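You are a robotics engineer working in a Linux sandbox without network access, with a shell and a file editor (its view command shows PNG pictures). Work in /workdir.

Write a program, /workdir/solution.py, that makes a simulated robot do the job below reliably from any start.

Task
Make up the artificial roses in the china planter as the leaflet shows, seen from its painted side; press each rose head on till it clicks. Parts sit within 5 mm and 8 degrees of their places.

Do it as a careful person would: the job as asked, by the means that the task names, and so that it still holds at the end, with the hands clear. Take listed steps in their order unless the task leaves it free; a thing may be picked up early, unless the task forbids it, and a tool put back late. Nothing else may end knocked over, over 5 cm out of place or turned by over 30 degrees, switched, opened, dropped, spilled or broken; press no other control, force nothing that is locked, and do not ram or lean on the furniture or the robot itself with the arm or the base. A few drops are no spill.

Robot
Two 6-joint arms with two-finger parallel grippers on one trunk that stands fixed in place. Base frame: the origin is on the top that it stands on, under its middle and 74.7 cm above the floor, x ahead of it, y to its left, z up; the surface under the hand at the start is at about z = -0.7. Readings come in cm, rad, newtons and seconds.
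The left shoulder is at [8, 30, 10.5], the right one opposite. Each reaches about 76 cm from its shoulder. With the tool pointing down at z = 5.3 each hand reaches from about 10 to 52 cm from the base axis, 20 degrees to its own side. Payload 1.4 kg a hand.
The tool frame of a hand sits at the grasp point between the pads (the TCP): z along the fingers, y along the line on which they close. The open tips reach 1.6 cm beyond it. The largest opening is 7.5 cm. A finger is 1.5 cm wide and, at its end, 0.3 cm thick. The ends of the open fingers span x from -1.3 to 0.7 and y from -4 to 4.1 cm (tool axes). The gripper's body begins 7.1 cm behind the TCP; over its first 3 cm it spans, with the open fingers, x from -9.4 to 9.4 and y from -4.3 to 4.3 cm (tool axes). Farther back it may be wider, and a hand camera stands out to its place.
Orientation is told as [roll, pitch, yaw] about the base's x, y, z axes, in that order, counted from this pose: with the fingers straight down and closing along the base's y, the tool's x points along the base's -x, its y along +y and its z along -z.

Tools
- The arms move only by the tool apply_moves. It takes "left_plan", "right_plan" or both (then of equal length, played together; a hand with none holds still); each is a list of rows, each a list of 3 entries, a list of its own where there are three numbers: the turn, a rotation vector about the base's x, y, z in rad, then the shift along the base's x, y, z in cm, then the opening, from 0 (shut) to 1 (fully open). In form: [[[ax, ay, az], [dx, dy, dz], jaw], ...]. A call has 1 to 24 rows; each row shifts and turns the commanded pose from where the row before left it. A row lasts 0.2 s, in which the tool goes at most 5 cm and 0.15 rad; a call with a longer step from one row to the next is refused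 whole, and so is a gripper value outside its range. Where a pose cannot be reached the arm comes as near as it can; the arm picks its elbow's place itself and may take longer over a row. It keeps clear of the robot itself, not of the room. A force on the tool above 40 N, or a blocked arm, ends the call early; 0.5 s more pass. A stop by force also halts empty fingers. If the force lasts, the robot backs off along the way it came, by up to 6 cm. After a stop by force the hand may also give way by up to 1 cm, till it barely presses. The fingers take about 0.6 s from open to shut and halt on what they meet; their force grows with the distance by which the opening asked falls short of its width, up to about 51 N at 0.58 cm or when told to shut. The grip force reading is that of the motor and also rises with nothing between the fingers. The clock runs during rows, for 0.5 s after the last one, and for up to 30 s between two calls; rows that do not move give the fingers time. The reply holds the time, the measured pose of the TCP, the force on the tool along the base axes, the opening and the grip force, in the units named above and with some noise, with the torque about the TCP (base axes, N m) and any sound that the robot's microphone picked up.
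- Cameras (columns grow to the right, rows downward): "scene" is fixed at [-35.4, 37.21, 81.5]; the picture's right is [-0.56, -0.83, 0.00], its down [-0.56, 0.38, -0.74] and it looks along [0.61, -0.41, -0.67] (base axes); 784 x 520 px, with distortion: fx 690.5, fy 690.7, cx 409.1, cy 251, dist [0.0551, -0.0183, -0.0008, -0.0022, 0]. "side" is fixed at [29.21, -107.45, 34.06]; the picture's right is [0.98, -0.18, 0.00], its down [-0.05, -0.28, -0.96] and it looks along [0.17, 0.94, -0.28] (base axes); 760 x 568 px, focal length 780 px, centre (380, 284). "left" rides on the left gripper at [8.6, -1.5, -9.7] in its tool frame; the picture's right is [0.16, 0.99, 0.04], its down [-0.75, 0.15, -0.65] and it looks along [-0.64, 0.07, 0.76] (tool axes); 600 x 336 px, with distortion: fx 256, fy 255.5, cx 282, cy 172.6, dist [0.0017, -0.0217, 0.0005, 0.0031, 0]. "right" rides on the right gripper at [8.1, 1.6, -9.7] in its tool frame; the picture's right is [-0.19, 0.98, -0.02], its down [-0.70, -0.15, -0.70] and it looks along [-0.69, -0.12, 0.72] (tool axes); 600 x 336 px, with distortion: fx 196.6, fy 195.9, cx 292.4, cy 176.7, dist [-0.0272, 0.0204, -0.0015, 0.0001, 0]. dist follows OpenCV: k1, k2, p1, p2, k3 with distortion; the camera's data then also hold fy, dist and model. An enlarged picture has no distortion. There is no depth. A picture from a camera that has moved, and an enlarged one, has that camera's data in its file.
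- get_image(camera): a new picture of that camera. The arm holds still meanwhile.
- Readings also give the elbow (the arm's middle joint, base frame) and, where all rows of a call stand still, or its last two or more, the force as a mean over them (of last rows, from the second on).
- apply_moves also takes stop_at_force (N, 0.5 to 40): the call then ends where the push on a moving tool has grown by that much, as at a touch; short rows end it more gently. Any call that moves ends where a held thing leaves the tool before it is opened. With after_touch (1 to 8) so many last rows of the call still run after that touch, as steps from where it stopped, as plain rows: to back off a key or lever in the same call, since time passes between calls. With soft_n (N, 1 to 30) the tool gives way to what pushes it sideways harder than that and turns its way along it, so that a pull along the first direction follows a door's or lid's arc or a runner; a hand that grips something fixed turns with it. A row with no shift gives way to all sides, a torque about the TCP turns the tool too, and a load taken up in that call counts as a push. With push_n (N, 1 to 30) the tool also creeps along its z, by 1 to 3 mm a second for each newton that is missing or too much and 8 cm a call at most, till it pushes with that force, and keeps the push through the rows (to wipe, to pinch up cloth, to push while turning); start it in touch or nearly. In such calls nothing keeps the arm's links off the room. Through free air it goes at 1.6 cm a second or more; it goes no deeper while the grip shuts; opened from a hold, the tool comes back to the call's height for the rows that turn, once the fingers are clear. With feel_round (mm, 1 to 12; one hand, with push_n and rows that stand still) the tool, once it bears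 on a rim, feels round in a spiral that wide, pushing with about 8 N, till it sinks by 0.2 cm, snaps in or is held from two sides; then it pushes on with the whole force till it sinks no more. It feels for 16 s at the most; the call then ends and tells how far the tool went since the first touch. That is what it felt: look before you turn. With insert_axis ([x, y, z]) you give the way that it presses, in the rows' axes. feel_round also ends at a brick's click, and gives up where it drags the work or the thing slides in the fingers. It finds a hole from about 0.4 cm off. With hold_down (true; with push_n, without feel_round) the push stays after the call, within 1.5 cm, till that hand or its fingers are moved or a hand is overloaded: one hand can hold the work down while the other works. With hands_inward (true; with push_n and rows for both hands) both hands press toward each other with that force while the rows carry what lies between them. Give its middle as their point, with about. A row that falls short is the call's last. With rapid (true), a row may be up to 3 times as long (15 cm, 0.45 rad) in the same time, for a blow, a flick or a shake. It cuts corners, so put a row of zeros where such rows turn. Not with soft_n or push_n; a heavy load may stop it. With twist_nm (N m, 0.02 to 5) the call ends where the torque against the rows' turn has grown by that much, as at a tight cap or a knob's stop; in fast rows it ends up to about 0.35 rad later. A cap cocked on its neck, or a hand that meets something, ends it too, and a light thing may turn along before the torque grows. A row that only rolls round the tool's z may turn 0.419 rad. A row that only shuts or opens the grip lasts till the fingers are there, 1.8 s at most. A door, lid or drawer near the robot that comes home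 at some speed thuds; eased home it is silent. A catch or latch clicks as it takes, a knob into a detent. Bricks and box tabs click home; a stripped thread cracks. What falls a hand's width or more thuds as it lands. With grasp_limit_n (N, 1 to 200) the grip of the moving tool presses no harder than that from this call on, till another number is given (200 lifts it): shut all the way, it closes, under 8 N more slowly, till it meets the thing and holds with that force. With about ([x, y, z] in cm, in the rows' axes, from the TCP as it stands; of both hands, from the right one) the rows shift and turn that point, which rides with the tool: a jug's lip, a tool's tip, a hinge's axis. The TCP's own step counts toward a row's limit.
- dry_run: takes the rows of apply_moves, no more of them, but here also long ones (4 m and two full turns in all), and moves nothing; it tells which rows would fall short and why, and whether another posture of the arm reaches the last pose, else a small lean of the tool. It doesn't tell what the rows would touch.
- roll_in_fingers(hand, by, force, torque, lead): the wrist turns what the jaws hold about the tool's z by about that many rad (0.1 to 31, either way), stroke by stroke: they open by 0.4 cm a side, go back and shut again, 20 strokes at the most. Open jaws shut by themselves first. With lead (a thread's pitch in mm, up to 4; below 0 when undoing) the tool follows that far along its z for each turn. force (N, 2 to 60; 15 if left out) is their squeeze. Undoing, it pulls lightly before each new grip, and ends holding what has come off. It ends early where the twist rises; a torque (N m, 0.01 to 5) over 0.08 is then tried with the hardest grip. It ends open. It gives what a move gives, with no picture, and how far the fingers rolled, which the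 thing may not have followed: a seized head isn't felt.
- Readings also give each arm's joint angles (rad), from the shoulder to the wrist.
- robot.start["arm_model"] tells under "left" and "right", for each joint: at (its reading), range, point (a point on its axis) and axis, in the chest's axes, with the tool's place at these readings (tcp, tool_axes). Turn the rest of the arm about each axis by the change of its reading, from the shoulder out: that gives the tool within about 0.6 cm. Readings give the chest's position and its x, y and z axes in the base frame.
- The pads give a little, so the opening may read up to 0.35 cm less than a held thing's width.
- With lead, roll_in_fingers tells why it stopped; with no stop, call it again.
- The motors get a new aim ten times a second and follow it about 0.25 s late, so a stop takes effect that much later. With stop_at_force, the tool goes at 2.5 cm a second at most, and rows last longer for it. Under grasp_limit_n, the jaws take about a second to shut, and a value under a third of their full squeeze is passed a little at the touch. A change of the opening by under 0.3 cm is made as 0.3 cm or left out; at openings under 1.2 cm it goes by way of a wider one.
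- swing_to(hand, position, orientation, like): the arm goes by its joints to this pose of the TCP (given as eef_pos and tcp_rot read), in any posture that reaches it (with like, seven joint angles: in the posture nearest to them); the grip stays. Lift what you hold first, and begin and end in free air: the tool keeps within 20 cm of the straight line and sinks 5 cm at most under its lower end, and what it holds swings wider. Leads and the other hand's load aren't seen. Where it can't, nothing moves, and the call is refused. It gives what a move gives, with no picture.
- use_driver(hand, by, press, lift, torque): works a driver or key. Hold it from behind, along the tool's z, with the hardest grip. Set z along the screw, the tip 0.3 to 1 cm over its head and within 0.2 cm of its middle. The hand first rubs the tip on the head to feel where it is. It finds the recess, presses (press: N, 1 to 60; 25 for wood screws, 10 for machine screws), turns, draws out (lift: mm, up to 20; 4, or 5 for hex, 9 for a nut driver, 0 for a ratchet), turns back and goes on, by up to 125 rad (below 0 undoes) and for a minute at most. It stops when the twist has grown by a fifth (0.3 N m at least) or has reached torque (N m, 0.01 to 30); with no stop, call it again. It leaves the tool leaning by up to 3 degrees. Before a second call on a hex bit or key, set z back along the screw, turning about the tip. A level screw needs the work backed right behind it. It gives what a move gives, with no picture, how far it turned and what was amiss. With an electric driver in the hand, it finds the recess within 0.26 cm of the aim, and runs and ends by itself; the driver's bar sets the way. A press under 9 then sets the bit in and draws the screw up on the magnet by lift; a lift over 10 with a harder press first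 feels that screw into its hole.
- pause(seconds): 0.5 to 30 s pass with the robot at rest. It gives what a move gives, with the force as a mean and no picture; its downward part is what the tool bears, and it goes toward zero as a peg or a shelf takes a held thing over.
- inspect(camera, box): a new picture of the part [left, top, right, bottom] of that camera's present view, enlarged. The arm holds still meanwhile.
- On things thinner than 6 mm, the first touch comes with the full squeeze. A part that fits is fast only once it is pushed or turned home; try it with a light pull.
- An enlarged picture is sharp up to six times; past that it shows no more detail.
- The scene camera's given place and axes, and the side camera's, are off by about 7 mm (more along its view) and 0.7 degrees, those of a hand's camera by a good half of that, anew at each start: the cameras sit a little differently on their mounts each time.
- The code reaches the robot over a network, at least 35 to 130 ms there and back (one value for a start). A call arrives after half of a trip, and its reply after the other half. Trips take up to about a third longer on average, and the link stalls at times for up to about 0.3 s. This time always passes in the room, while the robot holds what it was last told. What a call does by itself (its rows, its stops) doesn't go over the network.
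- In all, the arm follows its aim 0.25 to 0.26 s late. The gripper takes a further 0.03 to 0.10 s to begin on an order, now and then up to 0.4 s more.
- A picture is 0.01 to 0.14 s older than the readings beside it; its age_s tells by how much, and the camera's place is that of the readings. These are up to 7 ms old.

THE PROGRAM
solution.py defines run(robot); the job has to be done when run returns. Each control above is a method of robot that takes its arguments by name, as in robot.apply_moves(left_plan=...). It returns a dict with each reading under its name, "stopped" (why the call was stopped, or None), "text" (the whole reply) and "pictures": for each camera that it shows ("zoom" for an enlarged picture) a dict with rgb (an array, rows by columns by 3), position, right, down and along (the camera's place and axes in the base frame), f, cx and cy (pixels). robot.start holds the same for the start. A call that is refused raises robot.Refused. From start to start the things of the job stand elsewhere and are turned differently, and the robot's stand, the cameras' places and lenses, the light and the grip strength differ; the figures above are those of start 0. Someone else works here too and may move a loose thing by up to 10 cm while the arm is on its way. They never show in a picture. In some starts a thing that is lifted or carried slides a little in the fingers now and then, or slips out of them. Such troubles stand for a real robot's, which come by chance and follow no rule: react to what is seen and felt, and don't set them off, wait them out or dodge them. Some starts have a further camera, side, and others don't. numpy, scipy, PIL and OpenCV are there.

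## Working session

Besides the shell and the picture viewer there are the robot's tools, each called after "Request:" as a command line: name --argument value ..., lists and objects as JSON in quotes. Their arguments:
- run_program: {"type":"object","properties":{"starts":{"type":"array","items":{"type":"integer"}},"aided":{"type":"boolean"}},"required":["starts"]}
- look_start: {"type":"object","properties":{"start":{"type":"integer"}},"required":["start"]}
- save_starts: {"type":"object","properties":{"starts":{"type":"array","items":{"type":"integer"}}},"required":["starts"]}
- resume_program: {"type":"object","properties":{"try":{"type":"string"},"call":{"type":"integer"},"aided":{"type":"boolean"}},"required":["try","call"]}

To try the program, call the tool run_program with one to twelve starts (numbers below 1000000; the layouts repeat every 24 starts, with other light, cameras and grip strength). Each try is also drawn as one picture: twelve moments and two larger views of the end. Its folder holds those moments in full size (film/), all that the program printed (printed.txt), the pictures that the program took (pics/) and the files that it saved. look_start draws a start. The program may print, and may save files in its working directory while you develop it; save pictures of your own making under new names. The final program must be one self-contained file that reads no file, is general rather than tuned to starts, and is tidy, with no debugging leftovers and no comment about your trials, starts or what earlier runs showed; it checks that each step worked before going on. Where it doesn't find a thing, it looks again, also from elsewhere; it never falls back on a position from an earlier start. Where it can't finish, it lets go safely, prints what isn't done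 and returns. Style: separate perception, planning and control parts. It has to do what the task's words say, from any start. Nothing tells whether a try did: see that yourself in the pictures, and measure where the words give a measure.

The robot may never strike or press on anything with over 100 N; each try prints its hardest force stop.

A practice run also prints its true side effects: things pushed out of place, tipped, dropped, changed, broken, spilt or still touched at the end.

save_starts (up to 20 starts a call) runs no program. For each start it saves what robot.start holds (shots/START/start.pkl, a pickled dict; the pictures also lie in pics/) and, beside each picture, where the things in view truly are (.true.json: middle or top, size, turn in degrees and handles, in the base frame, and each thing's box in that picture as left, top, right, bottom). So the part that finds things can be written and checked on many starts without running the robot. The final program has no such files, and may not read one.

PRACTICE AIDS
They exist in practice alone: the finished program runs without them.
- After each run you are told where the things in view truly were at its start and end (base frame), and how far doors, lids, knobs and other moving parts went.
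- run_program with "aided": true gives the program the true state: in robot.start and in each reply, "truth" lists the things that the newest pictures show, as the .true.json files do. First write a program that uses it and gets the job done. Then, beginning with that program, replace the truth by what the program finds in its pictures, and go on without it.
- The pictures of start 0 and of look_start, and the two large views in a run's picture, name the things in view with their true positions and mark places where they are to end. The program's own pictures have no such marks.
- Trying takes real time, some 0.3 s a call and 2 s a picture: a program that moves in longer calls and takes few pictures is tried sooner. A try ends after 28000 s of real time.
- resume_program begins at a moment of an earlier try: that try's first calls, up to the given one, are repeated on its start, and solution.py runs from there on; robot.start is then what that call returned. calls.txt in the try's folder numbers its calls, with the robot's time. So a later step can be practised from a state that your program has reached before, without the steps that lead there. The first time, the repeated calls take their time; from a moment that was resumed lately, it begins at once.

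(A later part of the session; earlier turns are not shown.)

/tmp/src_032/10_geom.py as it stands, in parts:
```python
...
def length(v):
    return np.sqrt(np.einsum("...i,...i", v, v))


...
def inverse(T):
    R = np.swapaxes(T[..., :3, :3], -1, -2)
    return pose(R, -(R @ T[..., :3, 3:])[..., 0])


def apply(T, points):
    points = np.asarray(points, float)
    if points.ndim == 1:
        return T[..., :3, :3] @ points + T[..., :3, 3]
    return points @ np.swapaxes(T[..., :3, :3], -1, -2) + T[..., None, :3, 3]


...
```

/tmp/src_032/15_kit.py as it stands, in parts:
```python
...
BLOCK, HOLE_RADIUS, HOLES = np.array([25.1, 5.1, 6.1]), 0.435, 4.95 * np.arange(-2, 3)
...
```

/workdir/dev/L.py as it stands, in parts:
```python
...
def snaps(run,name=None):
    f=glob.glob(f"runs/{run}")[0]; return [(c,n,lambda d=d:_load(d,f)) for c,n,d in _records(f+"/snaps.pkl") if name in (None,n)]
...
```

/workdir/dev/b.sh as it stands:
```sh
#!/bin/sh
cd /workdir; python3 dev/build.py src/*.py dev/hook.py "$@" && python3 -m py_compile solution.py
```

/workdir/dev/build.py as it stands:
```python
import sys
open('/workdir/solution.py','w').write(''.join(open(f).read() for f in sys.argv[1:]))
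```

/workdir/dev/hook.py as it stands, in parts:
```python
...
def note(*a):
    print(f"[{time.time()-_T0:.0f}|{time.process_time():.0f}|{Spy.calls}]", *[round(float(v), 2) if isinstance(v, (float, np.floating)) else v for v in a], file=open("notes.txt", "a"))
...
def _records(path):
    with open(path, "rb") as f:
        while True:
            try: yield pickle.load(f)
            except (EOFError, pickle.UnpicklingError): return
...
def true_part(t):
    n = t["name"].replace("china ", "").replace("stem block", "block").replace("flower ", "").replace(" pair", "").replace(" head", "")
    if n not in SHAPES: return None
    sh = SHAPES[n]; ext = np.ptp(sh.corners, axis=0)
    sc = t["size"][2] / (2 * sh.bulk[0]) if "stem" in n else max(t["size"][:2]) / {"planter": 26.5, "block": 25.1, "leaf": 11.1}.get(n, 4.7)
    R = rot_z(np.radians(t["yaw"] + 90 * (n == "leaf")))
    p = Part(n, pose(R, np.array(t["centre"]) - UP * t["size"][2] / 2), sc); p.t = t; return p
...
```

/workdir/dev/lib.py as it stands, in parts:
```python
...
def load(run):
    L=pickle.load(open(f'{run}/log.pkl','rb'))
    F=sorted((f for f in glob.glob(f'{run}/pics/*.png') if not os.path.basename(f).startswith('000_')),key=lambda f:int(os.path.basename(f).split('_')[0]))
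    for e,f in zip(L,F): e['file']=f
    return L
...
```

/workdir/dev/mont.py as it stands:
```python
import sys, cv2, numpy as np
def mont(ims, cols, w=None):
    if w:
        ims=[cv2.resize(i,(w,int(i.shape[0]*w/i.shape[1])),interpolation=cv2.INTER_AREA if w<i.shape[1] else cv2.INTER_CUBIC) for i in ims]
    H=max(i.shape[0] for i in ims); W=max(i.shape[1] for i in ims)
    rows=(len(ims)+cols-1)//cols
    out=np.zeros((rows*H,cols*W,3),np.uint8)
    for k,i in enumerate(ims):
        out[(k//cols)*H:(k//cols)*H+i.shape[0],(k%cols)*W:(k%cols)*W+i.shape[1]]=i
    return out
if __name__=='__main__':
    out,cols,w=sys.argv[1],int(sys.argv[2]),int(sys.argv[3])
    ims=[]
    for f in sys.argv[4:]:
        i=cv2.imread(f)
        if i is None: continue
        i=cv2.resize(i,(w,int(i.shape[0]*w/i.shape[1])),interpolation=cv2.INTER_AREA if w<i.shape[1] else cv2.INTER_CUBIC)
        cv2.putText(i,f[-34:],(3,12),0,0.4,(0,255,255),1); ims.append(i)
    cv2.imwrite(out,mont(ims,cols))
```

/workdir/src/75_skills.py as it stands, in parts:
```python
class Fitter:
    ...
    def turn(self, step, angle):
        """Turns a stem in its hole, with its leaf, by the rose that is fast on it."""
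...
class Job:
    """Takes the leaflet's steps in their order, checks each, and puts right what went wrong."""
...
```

```bash
cd /workdir && python3 - <<'E'
exec(open('dev/L.py').read())
for f in sorted(glob.glob('runs/033*')):
    print(f,[(c) for c,n,d in _records(f+'/snaps.pkl') if n in('finish','take_step')])
E
sed -n '208,400p' src/45_grasp.py
```

```text
runs/033_start120 [190, 227, 326, 385, 436, 475, 523, 561, 627, 666, 710, 750, 788, 827, 877]
runs/033_start121 [220, 255, 300, 351, 389, 440, 481, 527, 563, 631, 671, 713, 751, 798, 854]
runs/033_start127 [191, 226, 265, 305, 343, 382, 424, 467, 528, 564, 603, 789, 1751, 1795, 1855]
runs/033_start128 [191, 283, 324, 363, 402, 448, 489, 536, 590, 682, 725, 780, 819, 860, 918]
runs/033_start132 [193, 225, 267, 309, 361, 404, 444, 487, 545, 847]
runs/033_start134 [192, 412, 451, 491, 535, 582, 622, 658, 737, 779, 818, 859, 900, 944, 1019]
runs/033_start135 [213, 250, 305, 345, 396, 442, 486, 526, 567, 612, 654, 692, 730, 773, 839]
runs/033_start136 [190, 224, 266, 305, 347, 388, 436, 474, 519, 595, 635, 674, 709, 747, 827]
runs/033_start137 [269, 306, 378, 439, 492, 559, 602, 653, 722, 801, 851, 896, 946, 988, 1041]
runs/033_start138 [188, 223, 264, 313, 355, 401, 445, 485, 535, 609, 650, 689, 727, 773, 826]
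runs/033_start140 [187, 222, 803, 1079]
runs/033_start143 [191, 226, 269, 308, 350, 394, 437, 477, 534, 621, 661, 703, 741, 783, 835]
def pick_comfort(space, part, tools):
    """A rose may roll, and is best taken with the fingers closing on a level line."""
    handling = HANDLING[part.kind]
    run = [backed(tools, share * handling.hover) for share in (1, 0.5)] + [shifted(tools, handling.lift * UP), tools]
    return comfort(space, np.stack(run, -3)) - 4 * np.abs(tools[..., 2, 1]) * (part.kind == "rose")


def place_comfort(space, part, routes, grips):
    """The hand's camera should see where the part goes in, and a rose's route has to leave the wrist room to press."""
    tools = routes @ grips
    away = [backed(tools[..., -1:, :, :], share * HANDLING[part.kind].hover) for share in (0.4, 0.8)]
    merit = comfort(space, np.concatenate([*away, tools], -3))
    sight = np.linspace(routes[:, 1, :3, 3], (tools[..., 1, :, :] @ space.mount)[..., :3, 3], 14)[2:]
    merit -= 1.5 * np.clip(1.2 - space.distance(sight).min(0), 0, 1.2)
    merit -= routes[0, 0, 2, 3] - routes[:, 0, 2, 3]
    if part.kind == "rose":
        q = space.chain.solve(tools[..., -1, :, :])[0]
        links = space.chain.links(q)
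        lever = np.cross(links[3][..., :3, 1], links[-1][..., :3, 3] - links[3][..., :3, 3])[..., 2]
        pressed = q[..., 3] - lever * HARDEST_PRESS / 100 / JOINT_STIFFNESS[3]
        merit -= 8 * np.maximum(pressed - space.chain.high[3], 0)
    return merit


class Grasp:
    """An arm and the tool's pose in the part's frame.

    With a spot, the part is only to be moved there; a taker is the grasp that takes it over at that spot.
    """

    def __init__(self, merit=-np.inf, arm=None, tool=None, spot=None, taker=None):
        self.merit, self.arm, self.tool, self.spot, self.taker = merit, arm, tool, spot, taker


class GraspPlanner:
    """Chooses the arm and grasp for a step, and a place to set the part down on the way if that is needed.

    coming are parts that will stand in the planter by the time that the step is taken.
    """

    def __init__(self, station, step, coming=()):
        self.station, self.step, self.part, self.coming = station, step, step.part, coming
        self.spins, without = HANDLING[step.part.kind].spins, [step.part, step.base] if step.engaged else [step.part]
        self.grips, self.merit, self.proper = grasp_styles(step.part)
        self.now, self.then = ({arm: station.space(arm, opening_for(step.part), without, True, extra)
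                                for arm in station.arms} for extra in ((), coming))
        for space in (*self.now.values(), *self.then.values()):
            space.floor = min(station.floor, self.part.at(self.part.shape.corners)[:, 2].min() + 0.1)

    def placing(self, arm, grips):
        """The merit of each grip for putting the part in its place."""
        step, routes = self.step, self.step.routes()
        if self.coming:
            routes = step.preview().pose @ inverse(step.seat) @ routes
        space = self.station.space(arm, opening_for(self.part, RELEASE), [self.part, step.base], True,
                                   [part for part in self.coming if length((part.foot - routes[0, -1, :3, 3])[:2]) > 1])
        return place_comfort(space, self.part, routes, grips[:, None, None]).max(1)

    def onward(self):
        """For each arm, the merit of each style of grasp for assembling the part."""
        merits = {arm: np.where(self.proper, self.merit, -np.inf) for arm in self.station.arms}
        for arm, merit in merits.items():
            merit[self.proper] += self.placing(arm, self.grips[self.proper])
        return merits

    def reach(self, arm, places, count):
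        """For each place of the part, the best of the count best styles there: total merit and tool pose."""
        styles = np.argsort(-self.onward[arm])[:count]
        grasps = (self.spins @ self.grips[styles, None]).reshape(-1, 4, 4)
        totals = pick_comfort(self.then[arm], self.part, places[:, None] @ grasps)
        totals += np.repeat(self.onward[arm][styles], len(self.spins))
        return totals.max(1), grasps[totals.argmax(1)]

    def shut_in(self):
        """Whether no hand will get at the part by then."""
        tools = self.part.pose @ self.spins @ self.grips[:, None]
        return max(pick_comfort(space, self.part, tools).max() for space in self.then.values()) < -1.8

    def direct(self):
        """The best grasp for taking the part straight to its seat."""
        plans = [(*self.reach(arm, self.part.pose[None], 99), arm) for arm in self.station.arms]
        merit, tool, arm = max(plans, key=lambda plan: plan[0][0])
        return Grasp(merit[0], arm, tool[0])

    def free_spots(self, rest, count):
        """Poses in which the part, turned by rest, could be left on the table, and a merit for those known to be bare."""
        station, part = self.station, self.part
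        points = np.vstack([RANDOM.uniform([12, -45, 0], [55, 45, 0], (count, 3)), *station.bare_spots * 8])
        spots = pose(rot_z(RANDOM.uniform(-math.pi, math.pi, len(points))), points * [1, 1, 0] + station.floor * UP)
        lowest = np.r_[rest[:2, 2] * part.shape.bulk[0], (part.shape.corners @ rest[2]).min() - 0.5 * (part.kind == "stem")]
        spots, balls = spots @ pose(rest, -part.scale * lowest), part.balls()
        gap = (self.then[station.arms[0]].distance(apply(spots, balls[:, :3])) - balls[:, 3]).min(1)
        free = (gap > 2.0) & within(station.table, points, 8.0)
        return spots[free], 0.5 * (np.arange(len(points)) >= count)[free] - 0.5

    def parking(self, arm, tool):
        """The best spot for leaving the part with that grip on it: flat if the hand can, else at a slant."""
        flats = (np.array(FLAT_POSES[self.part.kind])[:, None] @ self.spins[:, :3, :3]).reshape(-1, 3, 3)
        flat = flats[(flats @ tool[:3, 2])[:, 2].argmin()]
        best = -np.inf, None
        for slant in (0.0, 0.3, 0.6, 0.9):
            spots, merit = self.free_spots(rot_exp(slant * rot_log(rot_between(flat @ tool[:3, 2], -UP))) @ flat, 400)
            merit += pick_comfort(self.now[arm], self.part, spots @ tool) - 10 * slant
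            if merit.max() >= best[0]:
                best = merit.max(), spots[merit.argmax()]
        return best[1]

    def detour(self):
        """The best grasp for moving the part to a spot from which it can be taken to its seat."""
        spots, worth = self.free_spots(FLAT_POSES[self.part.kind][0], 260)
        worth += np.max([self.reach(arm, spots, max(24 // len(self.spins), 2))[0] for arm in self.now], axis=0)
        order, best = np.argsort(-worth)[:60], Grasp()
        for arm, space in self.now.items():
            grasps = self.spins @ self.grips[:, None]
            picks = pick_comfort(space, self.part, self.part.pose @ grasps) + 0.5 * self.merit[:, None]
            for style in np.argsort(-picks.max(1))[:5]:
                downs = pick_comfort(space, self.part, spots[order, None] @ grasps[style]).max(1)
                totals = worth[order] + picks[style].max() + 0.5 * downs - 0.4
                if totals.max() > best.merit:
                    best = Grasp(totals.max(), arm, grasps[style, picks[style].argmax()], spots[order[totals.argmax()]])
        return best

    def handover(self, giver):
        """The best grasp for holding the part out to the other hand, which can then turn it upright."""
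        part, taker = self.part, self.station.other(giver)
        gives, takes = passing_styles(part)
        gives = (self.spins @ gives[:, None]).reshape(-1, 4, 4)
        picks = pick_comfort(self.now[giver], part, part.pose @ gives)
        give, spins = gives[picks.argmax()], self.spins[::max(len(self.spins) // 6, 1)]
        onward = np.repeat(np.maximum(self.placing(taker, takes), -5.0), len(spins))
        takes = (spins @ takes[:, None]).reshape(-1, 4, 4)
        spots = pose(Rotation.random(3000, RANDOM).as_matrix(), RANDOM.uniform([20, -15, 22], [45, 15, 36], (3000, 3)))
        offers = picks.max() + pick_comfort(self.now[giver], part, spots @ give)
        offers[self.now[giver].distance(spots[:, :3, 3]) < 2 * part.shape.bulk[0] + 7] -= 5
        order = np.argsort(-offers)[:400]
        totals = offers[order, None] + pick_comfort(self.now[taker], part, spots[order, None] @ takes) + onward
        best = Grasp()
        for k in np.argsort(-totals.max(1))[:60]:
            spot, style = spots[order[k]], totals[k].argmax()
            giver.reserved = [giver.chain.solve(spot @ give)[0]]
            space = self.station.space(taker, opening_for(part), [part], True)
            merit = offers[order[k]] + onward[style] + pick_comfort(space, part, (spot @ takes[style])[None])[0]
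            if merit > best.merit:
                best = Grasp(merit, giver, give, spot, Grasp(onward[style], taker, takes[style]))
        giver.reserved = []
        return best

    def rescue(self, arm):
        """The best grasp for just getting the part away from where it lies, even if that brushes other loose parts."""
        station, part = self.station, self.part
        loose = [other for other in station.parts[2:] if is_lying(other, station.floor)]
        grasps = (self.spins @ np.vstack([self.grips, passing_styles(part)[0]])[:, None]).reshape(-1, 4, 4)
        clear, brushing = (pick_comfort(space, part, part.pose @ grasps)
                           for space in (self.now[arm], station.space(arm, opening_for(part), [part, *loose], True)))
        picks = np.maximum(clear, brushing + CRAMPED)
        return Grasp(CRAMPED + picks.max(), arm, grasps[picks.argmax()], self.parking(arm, grasps[picks.argmax()]))

    def turning(self, angle):
        """The best grasp for turning the part about its axis where it is."""
        grasps = (self.spins @ self.grips[:, None]).reshape(-1, 4, 4)
        tools = self.part.pose @ pose(rot_z(np.linspace(0, angle, 4)))[:, None] @ grasps
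        merits = {arm: pick_comfort(space, self.part, tools).min(0) for arm, space in self.now.items()}
        arm = max(merits, key=lambda arm: merits[arm].max())
        return Grasp(merits[arm].max(), arm, grasps[merits[arm].argmax()])

    def choose(self):
        """The best way to go on. Moving the part first can only help as far as picking it up is what is hard."""
        grasps, kind = [self.direct()], self.part.kind
        placing = max(merit.max() for merit in self.onward.values())
        if not self.step.engaged:
            if grasps[0].merit < min(placing - 1.2, -2.3) and kind != "stem":
                grasps.append(self.detour())
            if all(grasp.merit < placing + CRAMPED for grasp in grasps) and kind != "block":
                ways = [self.handover, self.rescue] if is_lying(self.part, self.station.floor) else [self.handover]
                for grasp in [way(arm) for way in ways for arm in self.station.arms]:
                    grasp.merit += placing
                    grasps.append(grasp)
        return max(grasps, key=lambda grasp: grasp.merit)
```

```bash
cd /workdir && cat > exp/turn.py <<'E'
RESUME = ("033_start138", 826, 14)
def _assemble(job):
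    for step, a in zip([s for s in job.steps if s.part.kind == "leaf"], (0.3, -0.45, 0.25)):
        crown = next(each for each in job.steps if each.base is step.base and each.clicked)
        note("INJECT", a)
        try: job.fitter.turn(crown, a)
        except Trouble as t: note("TROUBLE", t)
    note("REVIEW")
Job.assemble = _assemble
E
dev/b.sh exp/turn.py; cat start0/pics/000_scene.json | head -c 600; ls start0 start0/pics; python3 -c "
import json;d=json.load(open('/workdir/shots/0/pics/000_scene.true.json'));print(d.keys());print(d['things'][:3])"
```

```text
{"position": [-35.4, 37.21, 81.5], "right": [-0.5619, -0.8272, 0.0], "down": [-0.5577, 0.3788, -0.7385], "along": [0.6109, -0.415, -0.6742], "f": 690.5, "cx": 409.1, "cy": 251.0, "fy": 690.7, "dist": [0.0551, -0.0183, -0.0008, -0.0022, 0], "model": "radial", "age_s": 0.057}start0:
pics

start0/pics:
000_left.json
000_left.png
000_right.json
000_right.png
000_scene.json
000_scene.png
000_side.json
000_side.png
dict_keys(['time_s', 'things'])
[{'name': 'china planter', 'centre': [39.2, -20.8, 2.2], 'size': [26.5, 6.5, 5.7], 'yaw': -81.0, 'tilt': 0, 'foot_top_z': [-0.7, 5.0], 'box': [370, 173, 500, 280]}, {'name': 'stem block', 'centre': [23.0, -24.7, 2.4], 'size': [25.1, 5.1, 6.1], 'yaw': -71.0, 'tilt': 0, 'foot_top_z': [-0.7, 5.4], 'box': [459, 208, 565, 331]}, {'name': 'short flower stem', 'centre': [40.9, 13.1, 5.7], 'size': [0.7, 0.7, 11.7], 'yaw': -80.0, 'tilt': 0, 'foot_top_z': [-0.1, 11.6], 'box': [248, 253, 261, 296]}]
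```

View /workdir/start0/pics/000_scene.png

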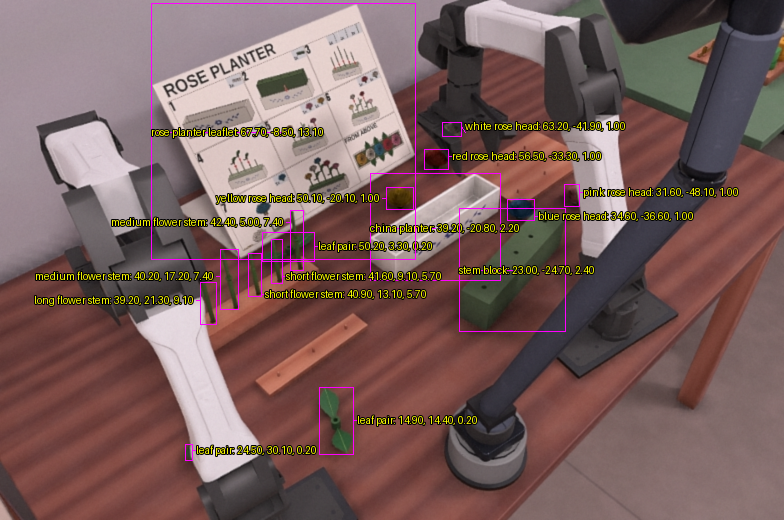

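```bash
cd /workdir && cat dev/lean.py; python3 dev/lean.py 033; cat dev/lean2.py; sed -n 1,40p src/15_kit.py
```

```text
exec(open('dev/L.py').read())
for run in sorted(glob.glob('runs/'+sys.argv[1]+'*')):
    R=list(_records(run+'/calls.pkl')); S=[i for i,(c,n,k,r) in enumerate(R) if 'snap' in str(r.get('heard'))]
    if not S: continue
    i=S[-1]; out=[]; block=None
    for c,n,k,r in R[:i+16]:
        T=r.get('truth') or []
        for t in T:
            if t['name']=='stem block': block=np.array(t['centre'])
        if c<R[i][0]-1 or n!='apply_moves': continue
        roses=[t for t in T if 'rose head' in t['name'] and t['centre'][2]>18]
        h='left' if 'left_plan' in k else 'right'
        if roses: d=np.array(roses[0]['centre'])-block; out.append(('O' if k[h+'_plan'][0][2]>.3 else '')+f"{round(10*d[0])},{round(10*d[1])}")
    print(run[5:],' '.join(out))
033_start120 1,-2 3,-2 4,-2 4,-2 4,-1 1,-2 1,-1 O0,0 O0,0 O0,0 0,0 0,0 0,0
033_start121 1,1 3,1 4,1 6,0 5,-1 4,-1 4,-1 4,-1 4,-1 O4,-1 O4,-1 O4,-1 4,-1 4,-1
033_start127 1,1 4,4 5,6 5,5 4,4 4,3 4,3 3,2 3,2 O3,4 O3,4 O3,4 3,4 3,4
033_start128 
033_start134 -4,1 -2,0 -1,-1 -1,-1 -1,-1 -2,1 -1,1 -1,1 O1,0 O1,0 O1,0 1,0 1,0
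033_start135 0,1 -1,3 -1,3 -1,3 0,3 1,2 2,1 1,1 1,0 O-2,0 O-2,0 O-2,0 -2,0 -2,0
033_start136 2,0 2,0 7,-1 8,-1 8,-1 2,1 2,1 O4,2 O4,2 O4,2 4,2 4,2 4,2
033_start137 -5,-1 0,2 1,3 0,5 0,5 0,3 -1,1 O-3,5 O-3,6 O-3,6 -3,6 -3,6 -3,6
033_start138 -2,-2 3,2 3,2 2,1 2,1 1,0 1,0 1,0 1,0 O0,0 O0,0 O0,0 0,0 0,0
033_start143 -2,-2 3,-1 5,-1 5,-1 5,-1 2,1 0,1 O0,1 O0,1 O0,1 0,1 0,1 0,1
exec(open('dev/L.py').read())
for run in sys.argv[1:]:
    R=list(_records('runs/'+run+'/calls.pkl')); S=[i for i,(c,n,k,r) in enumerate(R) if 'snap' in str(r.get('heard'))]
    i=S[-1]; c0,_,ld=[s for s in snaps(run,'fit_joint') if s[0]<R[i][0]][-1]
    insp,arm,step,views,w=ld(); insp.fit_joint(arm,step,views,w); arm.hold(step.part)
    print(run,arm.hand,'backlash',arm.backlash*1000,'tool z',arm.pose[:3,2],'y',arm.pose[:3,1]); t0=None; m0=step.mouth
    for c,n,k,r in R:
        if c<c0-3 or c>R[i][0]+10: continue
        T=r.get('truth') or []
        for t in T:
            if t['name']=='stem block': block=np.array(t['centre'])
        if n!='apply_moves': continue
        if c>c0: arm.take_reading(r)
        ro=[t for t in T if 'rose head' in t['name'] and t['centre'][2]>18]; st=[t for t in T if 'long' in t['name']]
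        if ro and st: print(c,'est',10*(step.part.middle-m0),'true',10*(np.array(ro[0]['centre'])-block),ro[0]['tilt'],'stem',10*(np.array(st[0]['centre'])-block),'F',arm.force,'w',arm.width,r.get('heard') and 'snap')


# ---- The kit at its nominal size. A part's origin is the middle of its foot; x is its long way ----

PLANTER, PLANTER_WALL, PLANTER_FLOOR = np.array([26.5, 6.5, 5.7]), 0.55, 1.0
BLOCK, HOLE_RADIUS, HOLES = np.array([25.1, 5.1, 6.1]), 0.435, 4.95 * np.arange(-2, 3)
STEM_HEIGHT = {"short stem": 11.65, "medium stem": 15.0, "long stem": 18.4}
STEM_ROW = ("short stem", "medium stem", "long stem", "medium stem", "short stem")
STEM_RADIUS, TIP_RADIUS, COLLAR_DEPTH = 0.33, 0.25, 5.3
HUB_RADIUS, HUB_HEIGHT, BORE_RADIUS = 0.635, 1.6, 0.305
BLADE = np.array([[0.65, 0.05, 0.42], [1.3, 0.45, 0.7], [2.0, 0.91, 1.02], [2.7, 1.28, 1.3], [3.4, 1.4, 1.51],
                  [4.1, 1.18, 1.65], [4.8, 0.67, 1.73], [5.55, 0.05, 1.76]])
CALYX_RADIUS, CALYX_HEIGHT, SOCKET_DEPTH = 0.6, 1.1, 1.0
PETALS = ((1.3, 1.1), (2.35, 2.0), (2.0, 2.9), (1.15, 3.5))
ROSE_COLOURS = ("red", "pink", "yellow", "blue", "white")
BOARD_HEIGHT = 1.5          # the kit's flat boards may lie anywhere on the table
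RACK, RACK_FLOOR, RACK_HOLES = np.array([21.5, 3.6, 3.8]), 0.6, 4.16 * np.arange(-2, 3)


def ring(radius, z, count, x=0.0):
    return radius * heading(np.linspace(0, 2 * math.pi, count + 1)) + [x, 0, z]


def revolved(*profile):
    return np.vstack([ring(radius, z, 10) for radius, z in profile])


def rectangle(size, z):
    return np.array([[1, 1, 0], [-1, 1, 0], [-1, -1, 0], [1, -1, 0], [1, 1, 0]]) * size / 2 + [0, 0, z]


def box_lines(size):
    foot, top = rectangle(size, 0), rectangle(size, size[2])
    return [foot, top, *np.stack([foot, top], 1)[:4]]


class Shape:
    """What a kind of part looks like, and the room that it takes.

    pieces are convex bodies (colour, corners), lines its sharp edges, rods (radius, from z, to z) its
```

```bash
cd /workdir && cat > dev/lean3.py <<'E'
exec(open('dev/L.py').read())
for run in sys.argv[1:]:
    R=list(_records('runs/'+run+'/calls.pkl')); S=[i for i,(c,n,k,r) in enumerate(R) if 'snap' in str(r.get('heard'))]
    i=S[-1]; print(run)
    for c,n,k,r in R:
        T=r.get('truth') or []
        for t in T:
            if t['name']=='stem block': block=np.array(t['centre']); bz=t['foot_top_z'][0]
            if 'china' in t['name']: pl=np.array(t['centre'])
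        if c<R[i][0]-1 or c>R[i][0]+10 or n!='apply_moves': continue
        h='left' if 'left_plan' in k else 'right'
        ro=[t for t in T if 'rose head' in t['name'] and t['centre'][2]>18]; st=[t for t in T if 'long' in t['name']]
        if ro and st: print(c,'rose',10*(np.array(ro[0]['centre'])-block)[:2],ro[0]['tilt'],'stem',10*(np.array(st[0]['centre'])-block)[:2],st[0]['tilt'],round(st[0]['foot_top_z'][0]-bz,1),'blk',10*(block-pl)[:2],'F',r[h+'_wrist_force'],'w',r[h+'_gripper_width'],r[h+'_eef_pos'],r.get('heard') and 'snap')
E
python3 dev/lean3.py 033_start137 033_start136 033_start121 033_start135
```

```text
033_start137
1018 rose [-5. -1.] 3 stem [-2. -1.] 2 0.0 blk [1. 0.] F [-1.3, 0.6, 0.8] w 4.94 [44.63, -19.14, 21.54] None
1019 rose [0. 2.] 3 stem [1. 0.] 1 0.0 blk [1. 0.] F [0.7, 0.9, 7.6] w 4.94 [45.16, -18.86, 21.26] snap
1020 rose [1. 3.] 3 stem [1. 1.] 1 0.0 blk [1. 0.] F [1.4, 0.8, 5.4] w 4.94 [45.25, -18.8, 21.25] None
1021 rose [0. 5.] 3 stem [1. 2.] 1 0.0 blk [ 1. -1.] F [0.9, 0.5, 0.4] w 4.94 [45.18, -18.71, 21.29] None
1022 rose [0. 5.] 2 stem [0. 2.] 1 0.0 blk [ 1. -1.] F [-0.4, 0.5, -0.5] w 4.98 [45.13, -18.71, 21.27] None
1023 rose [0. 3.] 1 stem [0. 1.] 1 0.0 blk [ 1. -1.] F [1.7, 0.7, 1.9] w 4.98 [45.14, -18.96, 21.23] None
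1024 rose [-1.  1.] 1 stem [0. 0.] 1 0.0 blk [ 1. -1.] F [2.2, 1.2, 1.3] w 4.98 [45.04, -19.08, 21.21] None
1025 rose [-3.  5.] 2 stem [-1.  2.] 2 0.0 blk [ 1. -1.] F [0.5, 0.6, 0.5] w 5.97 [44.99, -19.18, 21.18] None
1026 rose [-3.  6.] 2 stem [-1.  2.] 2 0.0 blk [ 1. -1.] F [0.2, 0.0, -0.9] w 5.97 [44.04, -19.46, 22.29] None
1027 rose [-3.  6.] 2 stem [-1.  2.] 2 0.0 blk [ 1. -1.] F [-0.6, 0.3, -1.4] w 5.97 [42.98, -19.77, 23.87] None
033_start136
804 rose [2. 0.] 5 stem [0. 0.] 1 0.0 blk [0. 0.] F [-0.1, 0.8, 2.9] w 4.6 [35.41, 10.28, 21.74] None
805 rose [2. 0.] 5 stem [0. 0.] 1 0.0 blk [0. 0.] F [1.5, 0.9, 5.8] w 4.6 [35.36, 10.37, 21.48] snap
806 rose [ 7. -1.] 3 stem [2. 0.] 3 0.0 blk [1. 0.] F [1.3, -0.7, 5.0] w 4.6 [35.91, 10.34, 21.56] None
807 rose [ 8. -1.] 3 stem [3. 0.] 3 0.0 blk [1. 0.] F [0.2, 1.3, 0.8] w 4.6 [35.95, 10.17, 21.65] None
808 rose [ 8. -1.] 3 stem [ 3. -1.] 3 0.0 blk [1. 0.] F [1.4, -0.6, 1.4] w 4.62 [35.97, 10.2, 21.66] None
809 rose [2. 1.] 1 stem [1. 1.] 1 0.0 blk [ 0. -1.] F [1.2, -0.3, 1.0] w 4.62 [35.28, 10.33, 21.71] None
810 rose [2. 1.] 1 stem [0. 1.] 1 0.0 blk [ 0. -1.] F [-1.0, 0.8, -1.5] w 4.65 [35.29, 10.27, 21.7] None
811 rose [4. 2.] 2 stem [1. 1.] 2 0.0 blk [ 0. -1.] F [0.2, 1.1, -0.8] w 5.85 [35.31, 10.29, 21.7] None
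812 rose [4. 2.] 2 stem [1. 1.] 2 0.0 blk [ 0. -1.] F [-0.2, 0.3, -0.3] w 5.85 [34.64, 11.07, 22.89] None
813 rose [4. 2.] 2 stem [1. 1.] 2 0.0 blk [ 0. -1.] F [0.4, -0.3, -0.9] w 5.85 [33.93, 11.88, 24.38] None
033_start121
829 rose [1. 1.] 5 stem [-1.  1.] 0 -0.1 blk [ 1. -1.] F [2.3, 1.0, 8.8] w 4.72 [41.12, -10.53, 21.25] None
830 rose [3. 1.] 3 stem [1. 1.] 1 -0.1 blk [ 1. -1.] F [1.4, 1.1, 10.3] w 4.72 [41.4, -10.56, 21.11] snap
831 rose [4. 1.] 3 stem [1. 1.] 2 -0.1 blk [ 1. -1.] F [0.3, -0.3, 7.3] w 4.68 [41.46, -10.54, 21.16] None
832 rose [6. 0.] 2 stem [2. 0.] 2 0.0 blk [-1.  0.] F [-2.0, -2.4, -2.4] w 4.68 [41.45, -10.51, 21.27] None
833 rose [ 5. -1.] 2 stem [2. 0.] 2 -0.1 blk [-1.  0.] F [1.0, -0.3, 1.2] w 4.72 [41.34, -10.56, 21.28] None
834 rose [ 4. -1.] 2 stem [1. 0.] 2 -0.1 blk [-1.  0.] F [1.0, 0.9, 1.2] w 4.72 [41.27, -10.61, 21.29] None
835 rose [ 4. -1.] 2 stem [1. 0.] 2 -0.1 blk [-1.  0.] F [-0.1, -0.9, 0.4] w 4.72 [41.23, -10.54, 21.26] None
836 rose [ 4. -1.] 2 stem [1. 0.] 2 -0.1 blk [-1.  0.] F [0.8, 0.7, 2.3] w 4.72 [41.23, -10.55, 21.28] None
837 rose [ 4. -1.] 2 stem [1. 0.] 1 -0.1 blk [-1.  0.] F [2.2, 0.8, 1.3] w 4.72 [41.18, -10.5, 21.29] None
838 rose [ 4. -1.] 1 stem [1. 0.] 1 -0.1 blk [-1.  0.] F [1.7, -0.3, 1.9] w 5.93 [41.1, -10.52, 21.25] None
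839 rose [ 4. -1.] 1 stem [1. 0.] 1 -0.1 blk [-1.  0.] F [0.8, 1.0, -1.6] w 5.93 [40.44, -11.17, 22.4] None
840 rose [ 4. -1.] 1 stem [1. 0.] 1 -0.1 blk [-1.  0.] F [-0.4, 0.9, -1.2] w 5.93 [39.71, -11.76, 23.97] None
033_start135
814 rose [0. 1.] 2 stem [-1.  0.] 0 0.0 blk [1. 1.] F [0.1, -0.2, 3.2] w 4.88 [40.72, -5.13, 22.26] None
815 rose [-1.  3.] 1 stem [-1.  1.] 1 0.0 blk [1. 1.] F [0.3, 1.2, 9.0] w 4.88 [40.77, -5.02, 22.05] snap
816 rose [-1.  3.] 1 stem [-1.  1.] 1 0.0 blk [1. 1.] F [0.4, 0.0, 6.2] w 4.88 [40.76, -5.02, 22.09] None
817 rose [-1.  3.] 1 stem [0. 1.] 1 0.0 blk [1. 1.] F [-0.4, -0.1, 1.7] w 4.88 [40.78, -4.97, 22.18] None
818 rose [0. 3.] 1 stem [0. 1.] 1 0.0 blk [1. 1.] F [0.4, -0.2, 1.1] w 4.91 [40.78, -4.96, 22.18] None
819 rose [1. 2.] 1 stem [0. 1.] 1 0.0 blk [1. 1.] F [1.0, 0.8, 1.8] w 4.91 [40.95, -5.03, 22.22] None
820 rose [2. 1.] 1 stem [1. 1.] 1 0.0 blk [1. 1.] F [1.5, 1.0, 1.1] w 4.91 [40.98, -5.12, 22.23] None
821 rose [1. 1.] 1 stem [0. 0.] 1 0.0 blk [1. 1.] F [3.0, 1.2, 1.2] w 4.91 [40.78, -4.95, 22.24] None
822 rose [1. 0.] 0 stem [0. 0.] 0 0.0 blk [1. 1.] F [-0.5, -0.2, -1.4] w 4.91 [40.88, -5.2, 22.22] None
823 rose [-2.  0.] 0 stem [-1.  0.] 0 0.0 blk [1. 1.] F [0.6, 0.3, -1.7] w 6.01 [40.88, -5.19, 22.23] None
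824 rose [-2.  0.] 0 stem [-1.  0.] 0 0.0 blk [1. 1.] F [-0.4, 0.4, -0.5] w 6.01 [40.12, -5.83, 23.2] None
825 rose [-2.  0.] 0 stem [-1.  0.] 0 0.0 blk [1. 1.] F [-0.4, -0.4, -0.6] w 6.01 [39.41, -6.49, 24.9] None
```

```bash
cd /workdir && cat dev/final.py; cat dev/sum.py; ls runs/033_start137
```

```text
exec(open('dev/L.py').read())
def final(run):
    T={}
    for c,n,k,r in _records(run+'/calls.pkl'):
        now={}
        for t in r.get('truth') or []: now.setdefault(t['name'],[]).append(t)
        T.update(now)
    P=true_part(T['china planter'][0]); out=[]
    for ts in T.values():
        for t in ts:
            p=true_part(t)
            if p and p.kind!='planter':
                l=apply(inverse(P.pose),np.array(t['centre'])); k=np.abs(HOLES*P.scale-l[0]).argmin()
                out.append((k,l[2],'%d %s d=%.2f,%.2f foot %.2f top %.2f tilt %d'%(k,p.name,l[0]-HOLES[k]*P.scale,l[1],(l[2]-t['size'][2]/2)/P.scale,(l[2]+t['size'][2]/2)/P.scale,t['tilt'])+(' yaw %d'%np.degrees(wrap(np.radians(t['yaw']-P.t['yaw']),math.pi)) if p.kind in('leaf','block') else '')))
    for o in sorted(out): print(o[2])
if __name__=='__main__': final('runs/'+sys.argv[1])
import sys,glob,re,collections
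for run in sorted(glob.glob('/workdir/runs/'+sys.argv[1]+'_start*')):
    L=open(run+'/notes.txt').read().split('\n'); c=lambda l:re.match(r'\[\d+\|\d+\|(\d+)',l)[1]
    T=collections.OrderedDict()
    for l in L:
        m=re.search(r'(TROUBLE |skipped |!! apply_moves )(.*)',l)
        if m and 'None snap' not in l: T.setdefault(m[2].replace('the ','').replace('None ','')[:60],[]).append(c(l))
    miss=collections.Counter(); kind=''
    for l in L:
        m=re.search(r'\] take (?:\w+ )?(stem|leaf|rose|block)',l)
        if m: kind=m[1]; miss['takes']+=1
        if 'MISS' in l: miss[kind]+=1
    print(run.split('_')[-1],dict(miss),L[-2][:40]); [print('    ',k,','.join(v[:6])) for k,v in T.items()]
calls.pkl
calls.txt
film
film.png
notes.txt
pics
printed.txt
snaps.pkl
solution.py
```

```bash
cd /workdir && cat > dev/off.py <<'E'
exec(open('dev/L.py').read())
def final(run):
    T={}
    for c,n,k,r in _records(run+'/calls.pkl'):
        for t in r.get('truth') or []: T[t['name']]=t
    P=true_part(T['china planter']); out={}
    for t in T.values():
        if 'rose head' in t['name'] or 'block' in t['name']:
            l=apply(inverse(P.pose),np.array(t['centre'])); k=np.abs(HOLES*P.scale-l[0]).argmin(); d=10*np.array([l[0]-HOLES[k]*P.scale,l[1]])
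            if length(d)<30: out[5 if 'block' in t['name'] else k]='%3.0f,%2.0f=%.1f%s t%d'%(*d,length(d),'*' if length(d)>5 else ' ',t['tilt'])
    print(run[5:],'%.2f'%P.scale,*[out.get(k,'-') for k in range(6)],sep='|')
for a in sys.argv[1:]:
    for run in sorted(glob.glob('runs/'+a+'*')): final(run)
E
python3 dev/off.py 032 033
```

```text
032_start100|0.97|  0, 1=1.3  t0|  0, 1=1.2  t0|  5,-2=5.1* t2|  1,-3=3.7  t2| -0,-0=0.4  t0|  1, 1=1.4  t0
032_start101|0.97| -1,-0=0.7  t0| -2,-1=1.9  t0| -1,-1=1.4  t0| -1,-2=1.9  t0| -1,-1=1.6  t0| -1,-1=1.4  t0
032_start103|0.98| -0, 1=0.7  t0| -4,-3=5.4* t2|  3,-3=4.5  t1|  2,-5=5.0  t2| -1,-0=0.7  t0| -1,-1=1.4  t0
032_start104|0.94| -0, 0=0.5  t0|-|-|-| -0, 1=0.5  t0| -0, 1=1.0  t0
032_start107|1.05| -1,-0=1.4  t0| -1, 0=1.3  t0|  3,-3=4.2  t2|  2,-4=4.5  t2| -2,-1=1.8  t0| -2,-1=2.2  t0
032_start108|1.00| -1, 0=0.9  t0| -0, 4=3.6  t2|  1, 2=2.0  t0| -0, 1=0.9  t0|  0, 1=1.3  t0|  0, 1=1.0  t0
032_start109|1.09|  1, 3=3.6  t1|  3, 4=5.1* t2|  3,-2=4.1  t2|  1, 2=2.3  t0|  1, 1=1.0  t0|  0, 1=1.4  t0
032_start117|1.05| -1,-0=1.1  t0|  3,-1=2.7  t1| -5,-3=5.4* t2| -2, 1=1.9  t0| -1, 0=1.0  t0| -1,-0=1.0  t0
032_start119|0.95|-|-|-|-|-| -1, 1=1.4  t0
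032_start96|1.00| -3, 3=4.1  t2| -5, 3=5.4* t2|  3,-2=3.6  t2| -5,-2=5.6* t2| -1, 3=3.1  t0| -2, 1=2.2  t0
032_start97|1.03|-|-|-|-|-| -0,-1=1.0  t0
032_start99|1.08| -1,-0=0.6  t0| -1, 1=1.3  t0|  4, 5=5.8* t2| -4, 3=5.4* t2| -1,-1=0.9  t0| -1, 0=1.0  t0
033_start120|1.00| -0,-1=1.5  t0| -0,-1=1.3  t0|  0,-0=0.0  t0|  0, 1=1.3  t0| -0, 3=2.6  t0|  0,-0=0.0  t0
033_start121|1.03| -0,-0=0.3  t0|  0,-0=0.4  t0| -1,-3=3.2  t1| -0, 1=1.1  t0| -1, 1=1.3  t0|  0, 1=1.0  t0
033_start127|0.98|  0,-1=0.7  t0| -0,-0=0.4  t0| -3, 3=4.5  t2| -1,-0=1.1  t0|  0,-1=0.7  t0| -0,-1=1.0  t0
033_start128|0.94|  1,-0=0.9  t0|  3,-3=3.9  t1|  3,-4=5.1* t2| -0,-2=1.5  t0|  0,-0=0.5  t0|  0, 0=0.0  t0
033_start132|1.00|-|-|-|-|-| -0,-1=1.0  t0
033_start134|0.94|  1, 1=2.0  t0|  1, 0=1.3  t0|  1, 1=1.4  t0|  1,-0=0.8  t0|  1, 1=1.7  t0|  1, 0=1.0  t0
033_start135|1.07| -0, 1=0.6  t0| -0, 0=0.3  t0| -1,-1=1.4  t0| -2, 2=2.6  t0| -1, 0=0.9  t0| -1, 1=1.4  t0
033_start136|1.02|  0,-0=0.3  t0| -3, 2=4.1  t2|  0,-4=4.1  t2| -0,-0=0.5  t0| -3, 2=3.5  t1| -1, 0=1.0  t0
033_start137|1.08|  1, 0=0.9  t0|  1, 1=1.1  t0| -5,-3=5.4* t2| -0, 0=0.4  t0| -0, 2=1.8  t0|  1, 1=1.4  t0
033_start138|1.08|  1,-0=0.7  t0|  1, 0=1.0  t0| -0,-1=1.0  t0|  0,-1=0.5  t0|  0,-1=1.0  t0| -0,-1=1.0  t0
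033_start140|1.01|-|-|-|-|-| -1,-0=1.0  t0
033_start143|0.95|  1, 0=0.9  t0| -2,-3=3.6  t2|  0, 0=0.0  t0| -2,-3=3.5  t2|  0,-1=1.0  t0|  1, 0=1.0  t0
```

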